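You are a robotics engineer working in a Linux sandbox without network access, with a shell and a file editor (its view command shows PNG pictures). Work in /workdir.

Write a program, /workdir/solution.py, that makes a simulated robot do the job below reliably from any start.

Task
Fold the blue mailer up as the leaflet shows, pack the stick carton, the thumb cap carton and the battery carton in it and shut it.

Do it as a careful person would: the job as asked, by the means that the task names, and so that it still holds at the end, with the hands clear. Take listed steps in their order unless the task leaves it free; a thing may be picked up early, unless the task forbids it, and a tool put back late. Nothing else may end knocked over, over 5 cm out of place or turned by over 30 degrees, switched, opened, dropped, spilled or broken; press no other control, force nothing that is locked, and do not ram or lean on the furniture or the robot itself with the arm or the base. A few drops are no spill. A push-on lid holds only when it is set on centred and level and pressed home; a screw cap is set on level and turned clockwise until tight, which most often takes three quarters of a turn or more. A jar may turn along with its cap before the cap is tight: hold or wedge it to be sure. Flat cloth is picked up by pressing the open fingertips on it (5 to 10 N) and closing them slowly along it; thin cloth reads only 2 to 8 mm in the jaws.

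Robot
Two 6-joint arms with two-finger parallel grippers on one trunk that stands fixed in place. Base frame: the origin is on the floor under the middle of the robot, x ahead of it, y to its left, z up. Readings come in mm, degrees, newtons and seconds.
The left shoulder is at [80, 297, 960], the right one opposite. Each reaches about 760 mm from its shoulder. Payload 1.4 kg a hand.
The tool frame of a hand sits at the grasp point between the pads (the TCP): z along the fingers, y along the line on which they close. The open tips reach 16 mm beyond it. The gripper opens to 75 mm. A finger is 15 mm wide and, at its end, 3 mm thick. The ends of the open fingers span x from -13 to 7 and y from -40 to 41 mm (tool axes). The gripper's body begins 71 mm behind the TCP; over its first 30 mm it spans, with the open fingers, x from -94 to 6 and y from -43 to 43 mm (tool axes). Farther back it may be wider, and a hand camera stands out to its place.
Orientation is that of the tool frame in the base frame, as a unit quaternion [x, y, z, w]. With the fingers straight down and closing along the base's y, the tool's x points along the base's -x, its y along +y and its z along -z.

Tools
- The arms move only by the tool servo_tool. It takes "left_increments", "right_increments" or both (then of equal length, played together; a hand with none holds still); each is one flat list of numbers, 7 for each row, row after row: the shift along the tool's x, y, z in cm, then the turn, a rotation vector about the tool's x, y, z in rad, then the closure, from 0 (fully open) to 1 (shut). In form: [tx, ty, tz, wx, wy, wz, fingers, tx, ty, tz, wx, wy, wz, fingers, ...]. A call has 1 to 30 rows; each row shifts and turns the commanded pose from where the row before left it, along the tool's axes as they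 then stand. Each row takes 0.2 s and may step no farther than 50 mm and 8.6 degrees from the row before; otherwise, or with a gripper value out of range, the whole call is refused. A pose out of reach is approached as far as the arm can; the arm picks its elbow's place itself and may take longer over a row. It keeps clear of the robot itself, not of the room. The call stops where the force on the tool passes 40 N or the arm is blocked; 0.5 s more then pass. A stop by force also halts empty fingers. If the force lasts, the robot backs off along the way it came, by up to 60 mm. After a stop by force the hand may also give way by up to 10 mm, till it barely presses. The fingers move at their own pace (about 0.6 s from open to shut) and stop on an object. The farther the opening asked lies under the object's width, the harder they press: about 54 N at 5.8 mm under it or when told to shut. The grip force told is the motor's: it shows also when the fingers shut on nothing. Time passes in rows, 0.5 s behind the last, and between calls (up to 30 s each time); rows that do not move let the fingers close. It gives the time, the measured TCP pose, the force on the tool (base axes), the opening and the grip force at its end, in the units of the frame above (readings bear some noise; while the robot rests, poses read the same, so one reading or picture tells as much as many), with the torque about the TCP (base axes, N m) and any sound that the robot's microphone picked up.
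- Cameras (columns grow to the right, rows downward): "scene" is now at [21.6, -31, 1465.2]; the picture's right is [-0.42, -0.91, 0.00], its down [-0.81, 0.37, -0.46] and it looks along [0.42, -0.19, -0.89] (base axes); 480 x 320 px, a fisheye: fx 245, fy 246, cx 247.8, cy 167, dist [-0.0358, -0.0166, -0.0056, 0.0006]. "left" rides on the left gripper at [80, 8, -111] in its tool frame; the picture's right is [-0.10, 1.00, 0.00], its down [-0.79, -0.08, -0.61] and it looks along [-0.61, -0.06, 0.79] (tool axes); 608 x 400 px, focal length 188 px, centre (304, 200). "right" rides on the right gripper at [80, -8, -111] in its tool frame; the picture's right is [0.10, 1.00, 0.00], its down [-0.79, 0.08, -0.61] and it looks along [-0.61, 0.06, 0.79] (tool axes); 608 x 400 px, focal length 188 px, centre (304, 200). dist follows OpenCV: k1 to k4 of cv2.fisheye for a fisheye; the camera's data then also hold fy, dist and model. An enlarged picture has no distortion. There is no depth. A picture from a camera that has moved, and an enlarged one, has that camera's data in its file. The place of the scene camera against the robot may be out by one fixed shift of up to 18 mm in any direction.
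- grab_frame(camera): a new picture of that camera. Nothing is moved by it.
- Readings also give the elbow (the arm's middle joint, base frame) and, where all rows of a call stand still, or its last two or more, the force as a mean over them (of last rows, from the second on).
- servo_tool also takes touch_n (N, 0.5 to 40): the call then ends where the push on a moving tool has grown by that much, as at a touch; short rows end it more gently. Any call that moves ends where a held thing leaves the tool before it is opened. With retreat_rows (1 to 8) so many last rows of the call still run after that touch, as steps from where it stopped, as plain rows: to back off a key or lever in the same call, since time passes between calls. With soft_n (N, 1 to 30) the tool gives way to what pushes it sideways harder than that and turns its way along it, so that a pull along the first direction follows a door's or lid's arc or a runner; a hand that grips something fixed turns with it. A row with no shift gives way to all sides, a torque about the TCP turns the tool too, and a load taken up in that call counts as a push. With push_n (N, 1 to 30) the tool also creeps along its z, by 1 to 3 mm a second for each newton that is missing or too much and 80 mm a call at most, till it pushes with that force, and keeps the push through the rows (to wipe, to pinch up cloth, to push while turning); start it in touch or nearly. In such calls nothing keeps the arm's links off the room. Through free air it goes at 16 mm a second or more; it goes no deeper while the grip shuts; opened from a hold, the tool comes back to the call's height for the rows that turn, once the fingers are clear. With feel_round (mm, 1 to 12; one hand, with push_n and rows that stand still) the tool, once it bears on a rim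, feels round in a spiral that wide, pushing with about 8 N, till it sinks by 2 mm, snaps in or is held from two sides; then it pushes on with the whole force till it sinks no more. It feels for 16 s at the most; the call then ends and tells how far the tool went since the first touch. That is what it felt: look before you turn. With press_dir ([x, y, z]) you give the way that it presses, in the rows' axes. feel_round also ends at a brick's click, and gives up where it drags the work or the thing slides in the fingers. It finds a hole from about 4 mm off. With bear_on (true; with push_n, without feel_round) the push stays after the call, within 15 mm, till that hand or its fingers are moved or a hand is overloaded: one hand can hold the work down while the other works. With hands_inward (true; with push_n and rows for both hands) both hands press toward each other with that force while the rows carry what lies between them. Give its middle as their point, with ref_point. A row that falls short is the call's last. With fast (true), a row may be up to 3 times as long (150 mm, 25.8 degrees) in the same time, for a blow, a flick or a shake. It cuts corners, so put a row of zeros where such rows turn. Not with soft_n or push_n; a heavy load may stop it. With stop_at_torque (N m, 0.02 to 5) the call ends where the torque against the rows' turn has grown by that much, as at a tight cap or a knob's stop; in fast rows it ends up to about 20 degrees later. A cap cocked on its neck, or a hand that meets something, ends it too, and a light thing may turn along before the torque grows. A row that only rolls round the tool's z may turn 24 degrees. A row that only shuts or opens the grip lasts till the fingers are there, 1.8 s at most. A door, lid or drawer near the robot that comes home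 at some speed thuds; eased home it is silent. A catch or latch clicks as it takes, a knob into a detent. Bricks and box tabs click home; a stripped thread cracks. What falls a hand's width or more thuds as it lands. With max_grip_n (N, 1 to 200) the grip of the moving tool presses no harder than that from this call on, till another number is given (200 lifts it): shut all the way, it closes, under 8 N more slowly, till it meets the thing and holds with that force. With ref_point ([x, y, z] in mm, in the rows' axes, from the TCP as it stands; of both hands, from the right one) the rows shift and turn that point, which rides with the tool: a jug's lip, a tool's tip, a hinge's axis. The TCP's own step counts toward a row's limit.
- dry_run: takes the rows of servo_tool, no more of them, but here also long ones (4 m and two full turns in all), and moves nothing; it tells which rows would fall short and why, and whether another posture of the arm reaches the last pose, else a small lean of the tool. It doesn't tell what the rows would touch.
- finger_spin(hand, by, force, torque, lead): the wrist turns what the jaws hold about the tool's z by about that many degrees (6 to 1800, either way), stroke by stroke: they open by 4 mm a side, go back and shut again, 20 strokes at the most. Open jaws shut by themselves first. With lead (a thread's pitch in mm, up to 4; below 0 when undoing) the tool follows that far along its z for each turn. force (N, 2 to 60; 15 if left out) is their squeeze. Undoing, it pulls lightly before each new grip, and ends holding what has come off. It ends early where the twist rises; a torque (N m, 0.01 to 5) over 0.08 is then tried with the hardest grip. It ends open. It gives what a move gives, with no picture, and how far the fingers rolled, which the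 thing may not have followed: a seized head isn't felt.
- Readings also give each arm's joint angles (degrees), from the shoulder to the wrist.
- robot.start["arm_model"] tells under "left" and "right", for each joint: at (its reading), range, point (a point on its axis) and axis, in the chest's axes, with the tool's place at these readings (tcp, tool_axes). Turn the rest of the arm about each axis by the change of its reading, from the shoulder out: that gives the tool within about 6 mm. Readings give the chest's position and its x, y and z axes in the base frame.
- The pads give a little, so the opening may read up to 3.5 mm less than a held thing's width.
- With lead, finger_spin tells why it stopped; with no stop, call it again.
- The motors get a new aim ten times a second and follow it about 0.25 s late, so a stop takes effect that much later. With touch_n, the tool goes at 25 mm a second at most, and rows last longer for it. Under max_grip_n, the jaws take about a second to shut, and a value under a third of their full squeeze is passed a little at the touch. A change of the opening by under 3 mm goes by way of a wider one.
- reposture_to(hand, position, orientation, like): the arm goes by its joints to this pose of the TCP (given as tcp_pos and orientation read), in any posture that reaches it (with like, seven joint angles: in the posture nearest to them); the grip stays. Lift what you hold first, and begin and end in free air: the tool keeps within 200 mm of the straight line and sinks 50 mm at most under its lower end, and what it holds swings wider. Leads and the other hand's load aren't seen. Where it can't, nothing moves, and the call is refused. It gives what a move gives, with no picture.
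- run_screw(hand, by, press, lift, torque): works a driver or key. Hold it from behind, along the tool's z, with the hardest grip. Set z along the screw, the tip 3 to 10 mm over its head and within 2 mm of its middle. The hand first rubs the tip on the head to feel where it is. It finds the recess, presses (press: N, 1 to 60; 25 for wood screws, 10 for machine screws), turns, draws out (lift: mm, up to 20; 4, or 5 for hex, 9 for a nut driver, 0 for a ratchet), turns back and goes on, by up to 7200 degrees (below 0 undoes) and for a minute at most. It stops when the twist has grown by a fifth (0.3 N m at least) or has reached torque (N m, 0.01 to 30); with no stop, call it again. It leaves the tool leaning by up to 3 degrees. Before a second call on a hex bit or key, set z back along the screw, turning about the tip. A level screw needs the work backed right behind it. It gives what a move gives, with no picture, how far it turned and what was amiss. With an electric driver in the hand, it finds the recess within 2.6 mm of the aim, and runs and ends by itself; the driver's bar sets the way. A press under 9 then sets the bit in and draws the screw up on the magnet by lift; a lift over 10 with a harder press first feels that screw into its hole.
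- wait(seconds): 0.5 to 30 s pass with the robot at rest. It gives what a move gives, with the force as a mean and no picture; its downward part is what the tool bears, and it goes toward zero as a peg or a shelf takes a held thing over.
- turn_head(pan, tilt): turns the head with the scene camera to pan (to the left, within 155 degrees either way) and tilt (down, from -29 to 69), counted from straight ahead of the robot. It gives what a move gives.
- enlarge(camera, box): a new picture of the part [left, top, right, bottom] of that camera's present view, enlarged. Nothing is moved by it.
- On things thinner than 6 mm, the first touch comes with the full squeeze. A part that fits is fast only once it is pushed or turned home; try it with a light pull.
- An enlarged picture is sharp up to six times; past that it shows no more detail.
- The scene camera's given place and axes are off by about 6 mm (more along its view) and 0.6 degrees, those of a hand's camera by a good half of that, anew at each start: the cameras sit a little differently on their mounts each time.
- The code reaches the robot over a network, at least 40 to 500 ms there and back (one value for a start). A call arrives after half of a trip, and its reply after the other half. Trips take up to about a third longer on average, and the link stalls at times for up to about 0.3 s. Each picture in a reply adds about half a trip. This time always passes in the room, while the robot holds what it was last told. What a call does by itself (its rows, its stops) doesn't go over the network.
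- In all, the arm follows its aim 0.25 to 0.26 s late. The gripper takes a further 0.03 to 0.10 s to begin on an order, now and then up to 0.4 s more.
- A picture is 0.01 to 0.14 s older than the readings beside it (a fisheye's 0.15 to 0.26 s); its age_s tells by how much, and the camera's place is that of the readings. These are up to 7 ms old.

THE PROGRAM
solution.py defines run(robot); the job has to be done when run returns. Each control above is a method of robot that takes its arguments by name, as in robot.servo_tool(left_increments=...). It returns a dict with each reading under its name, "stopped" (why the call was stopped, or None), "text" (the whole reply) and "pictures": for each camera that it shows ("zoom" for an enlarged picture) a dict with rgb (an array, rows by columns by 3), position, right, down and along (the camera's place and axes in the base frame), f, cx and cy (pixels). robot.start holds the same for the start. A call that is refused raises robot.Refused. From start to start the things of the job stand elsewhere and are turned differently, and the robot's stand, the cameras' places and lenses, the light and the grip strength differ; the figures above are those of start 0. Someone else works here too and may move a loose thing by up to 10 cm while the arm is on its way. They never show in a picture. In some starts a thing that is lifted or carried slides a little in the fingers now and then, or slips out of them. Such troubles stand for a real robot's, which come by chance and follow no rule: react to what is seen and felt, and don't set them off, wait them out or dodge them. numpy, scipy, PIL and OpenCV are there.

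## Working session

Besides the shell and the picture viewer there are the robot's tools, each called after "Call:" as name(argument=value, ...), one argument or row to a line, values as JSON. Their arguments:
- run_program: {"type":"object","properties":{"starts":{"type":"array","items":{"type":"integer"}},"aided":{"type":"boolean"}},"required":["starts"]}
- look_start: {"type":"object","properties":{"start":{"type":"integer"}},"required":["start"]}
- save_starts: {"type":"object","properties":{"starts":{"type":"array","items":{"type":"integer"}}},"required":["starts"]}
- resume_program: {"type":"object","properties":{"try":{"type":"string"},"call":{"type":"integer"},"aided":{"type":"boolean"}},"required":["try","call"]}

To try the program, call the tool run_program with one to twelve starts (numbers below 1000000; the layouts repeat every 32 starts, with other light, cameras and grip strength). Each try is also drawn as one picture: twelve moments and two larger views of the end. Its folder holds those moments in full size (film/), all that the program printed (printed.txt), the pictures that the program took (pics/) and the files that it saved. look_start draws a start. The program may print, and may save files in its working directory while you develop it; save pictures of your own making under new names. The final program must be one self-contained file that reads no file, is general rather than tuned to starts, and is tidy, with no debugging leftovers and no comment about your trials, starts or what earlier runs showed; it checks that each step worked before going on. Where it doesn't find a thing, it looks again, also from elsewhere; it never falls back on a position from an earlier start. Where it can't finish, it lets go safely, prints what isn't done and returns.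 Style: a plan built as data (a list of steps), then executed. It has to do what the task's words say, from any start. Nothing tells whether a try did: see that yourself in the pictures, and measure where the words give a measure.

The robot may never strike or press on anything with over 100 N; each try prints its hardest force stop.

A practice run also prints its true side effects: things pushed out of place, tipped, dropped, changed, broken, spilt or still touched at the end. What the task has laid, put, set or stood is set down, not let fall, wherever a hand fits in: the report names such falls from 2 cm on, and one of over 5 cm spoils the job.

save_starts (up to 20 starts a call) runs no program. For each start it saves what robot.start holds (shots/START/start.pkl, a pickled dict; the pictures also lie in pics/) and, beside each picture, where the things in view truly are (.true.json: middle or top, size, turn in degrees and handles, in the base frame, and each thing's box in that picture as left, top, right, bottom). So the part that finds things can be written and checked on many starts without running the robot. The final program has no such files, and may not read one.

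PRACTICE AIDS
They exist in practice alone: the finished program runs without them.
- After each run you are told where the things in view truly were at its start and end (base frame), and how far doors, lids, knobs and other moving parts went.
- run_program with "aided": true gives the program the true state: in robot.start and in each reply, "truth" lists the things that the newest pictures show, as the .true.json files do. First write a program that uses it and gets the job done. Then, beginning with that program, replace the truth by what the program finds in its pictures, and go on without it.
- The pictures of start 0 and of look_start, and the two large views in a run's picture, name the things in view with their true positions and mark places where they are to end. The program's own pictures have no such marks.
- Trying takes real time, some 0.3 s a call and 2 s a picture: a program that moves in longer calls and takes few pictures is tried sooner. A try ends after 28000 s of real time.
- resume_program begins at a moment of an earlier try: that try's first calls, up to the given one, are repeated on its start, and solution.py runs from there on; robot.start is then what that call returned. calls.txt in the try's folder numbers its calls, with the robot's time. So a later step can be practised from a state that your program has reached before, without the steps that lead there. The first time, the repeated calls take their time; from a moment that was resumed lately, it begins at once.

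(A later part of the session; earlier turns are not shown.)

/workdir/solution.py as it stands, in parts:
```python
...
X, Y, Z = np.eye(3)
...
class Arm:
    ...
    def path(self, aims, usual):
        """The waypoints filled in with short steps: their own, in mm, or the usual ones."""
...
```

```bash
cd /workdir; for r in 102 103 104 105 106 107 108; do echo -n "$r n=$(ls -d runs/${r}_* | wc -l): "; grep -h "^END" runs/${r}_*/log.txt | awk '{printf "%s/%s ",$2,$3}'; echo; done; for d in runs/115_*; do echo -n "$(basename $d | cut -c10-):$(stat -c %y $d/film.png | cut -c12-19) "; done; echo; ls runs/115_start184/film | tr '\n' ' '; ls runs/115_start195/pics | grep png | tail -22 | tr '\n' ' '
python3 - <<'E'
import glob,cv2,numpy as np
T=[]
for s in range(184,196):
    im=cv2.imread(f'runs/115_start{s}/film.png'); h,w=im.shape[:2]
    f=sorted(glob.glob(f'runs/115_start{s}/pics/*zoom*.png'))[-1]; t=cv2.resize(cv2.imread(f),(330,330)); cv2.putText(t,str(s),(5,22),0,.8,(0,255,255),2); T.append(t)
cv2.imwrite('m115.png',np.vstack([np.hstack(T[i:i+4]) for i in(0,4,8)]))
E
```

```text
102 n=1: 
103 n=1: 
104 n=12: 
105 n=1: 412/247s 
106 n=12: 348/1800s 394/2020s 355/1921s 366/1922s 345/1858s 
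107 n=12: 373/1687s 368/1740s 385/1725s 379/1849s 353/1677s 335/1623s 358/1851s 410/2051s 351/1665s 394/1882s 371/1833s 
108 n=12: 382/2201s 330/1905s 384/2440s 380/2209s 402/2276s 384/2200s 329/1989s 394/2216s 
184:00:00:00 185:00:00:00 186:00:00:00 187:00:00:00 188:00:00:00 189:00:00:00 190:00:00:00 191:00:00:00 192:00:00:00 193:00:00:00 194:00:00:00 195:00:00:00 
00_0s.png 01_35s.png 02_79s.png 03_124s.png 04_179s.png 05_280s.png 06_417s.png 07_619s.png 08_730s.png 09_774s.png 10_852s.png 11_1047s.png 051_right.png 067_scene.png 068_zoom.png 069_scene.png 070_zoom.png 071_scene.png 072_zoom.png 074_right.png 078_scene.png 079_zoom.png 080_scene.png 081_zoom.png 082_scene.png 083_zoom.png 085_right.png 089_scene.png 090_zoom.png 091_scene.png 092_zoom.png 093_scene.png 094_zoom.png 096_right.png grep: runs/102_*/log.txt: No such file or directory
grep: runs/103_*/log.txt: No such file or directory
```

View /workdir/m115.png

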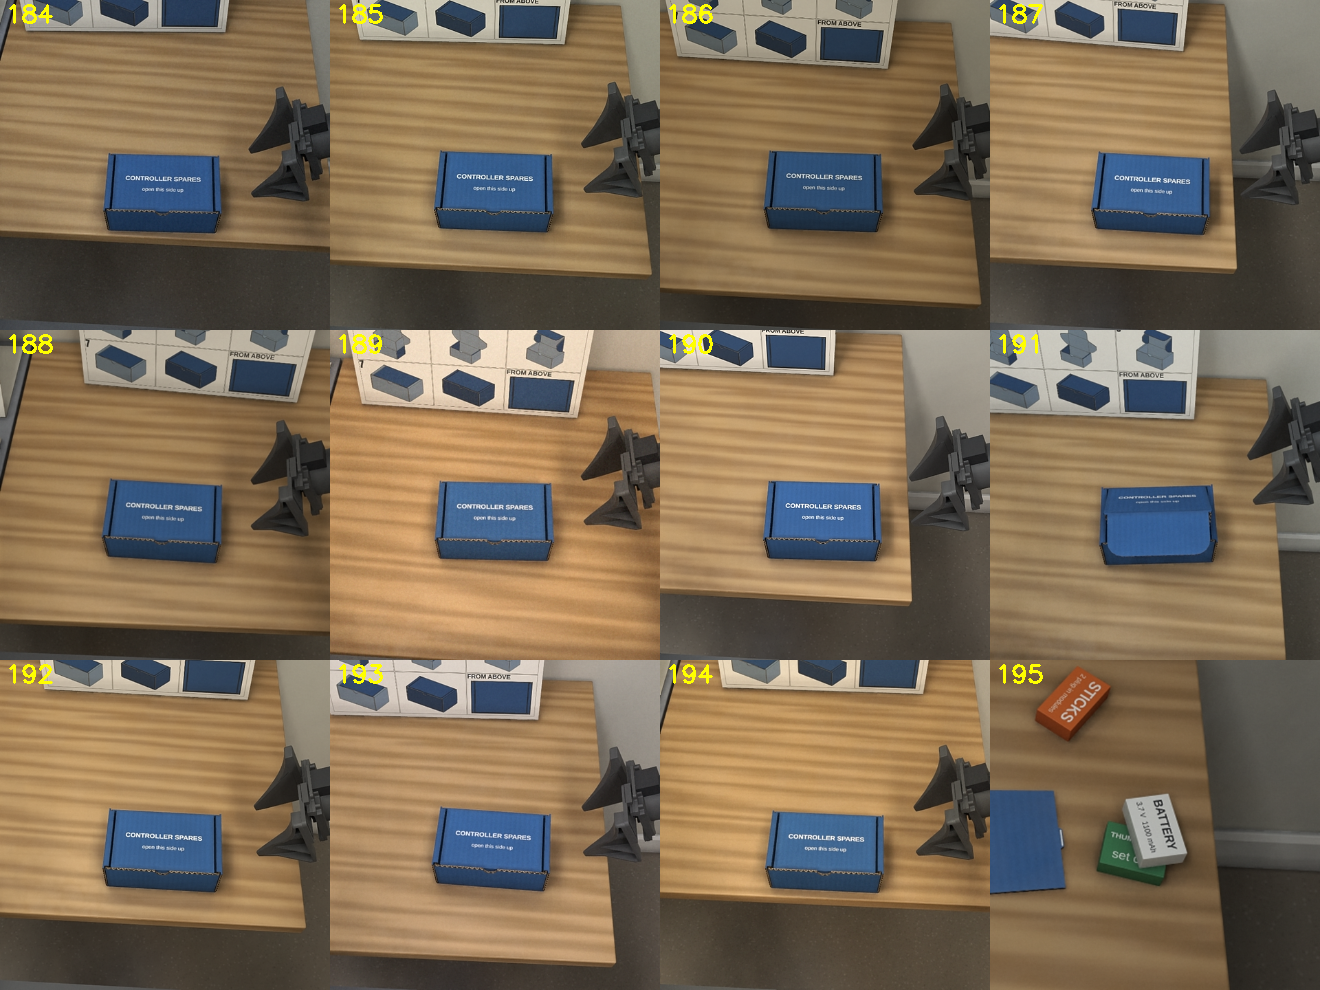

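```bash
cd /workdir && python3 - <<'E'
import glob,cv2,numpy as np,os
T=[]
for s in range(184,195):
    P=sorted(glob.glob(f'runs/115_start{s}/pics/*.png'),key=lambda f:int(os.path.basename(f).split('_')[0]))
    i=max(k for k,f in enumerate(P) if 'scene' in os.path.basename(f)); Z=[f for f in P[i:] if 'zoom' in f]
    t=cv2.resize(cv2.imread(Z[2]),(300,300)); cv2.putText(t,str(s),(5,22),0,.8,(0,255,255),2); T.append(t)
T.append(cv2.resize(cv2.imread(sorted(glob.glob('runs/115_start195/film/*.png'))[-1]),(300,300)))
cv2.imwrite('m115b.png',np.vstack([np.hstack(T[i:i+4]) for i in(0,4,8)]))
E
md5sum solution.py keep/solution_115.py runs/115_start184/solution.py; sed -n 40,62p runs/115_start195/calls.txt | tr '\n' ';'
```

```text
58775c5b740397ec996a5dd7fcb465d8  solution.py
58775c5b740397ec996a5dd7fcb465d8  keep/solution_115.py
58775c5b740397ec996a5dd7fcb465d8  runs/115_start184/solution.py
40 89.2 s grab_frame;41 91.3 s servo_tool;42 94.8 s servo_tool;43 96.3 s servo_tool;44 99.5 s servo_tool;45 100.6 s servo_tool;46 103.7 s servo_tool;47 107.4 s servo_tool;48 109.1 s servo_tool;49 110.8 s servo_tool;50 112.5 s servo_tool;51 114.2 s servo_tool;52 114.6 s grab_frame;53 115.2 s enlarge;54 115.8 s grab_frame;55 116.5 s enlarge;56 117.0 s grab_frame;57 117.6 s enlarge;58 122.3 s servo_tool;59 122.7 s grab_frame;60 126.0 s servo_tool;61 130.7 s servo_tool;62 131.3 s grab_frame;
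```

View /workdir/m115b.png

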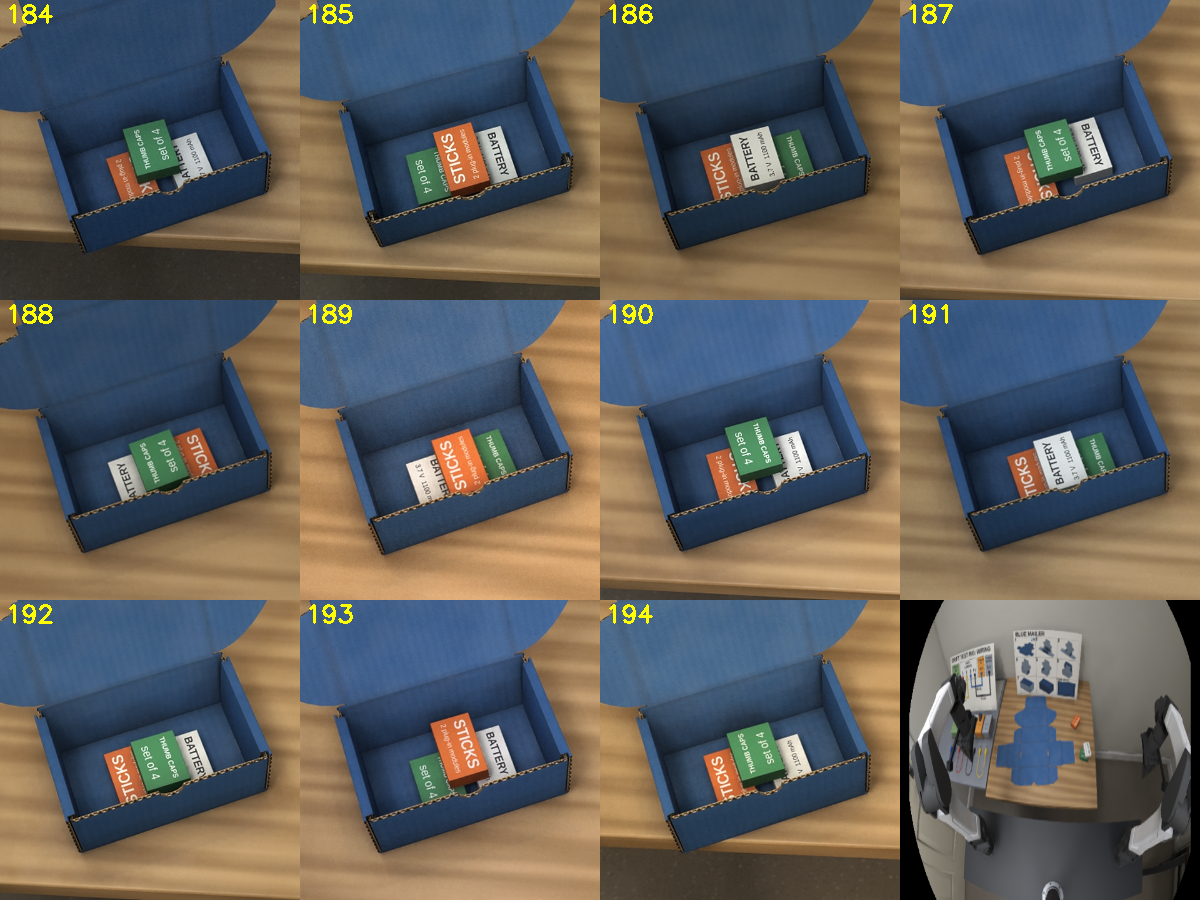

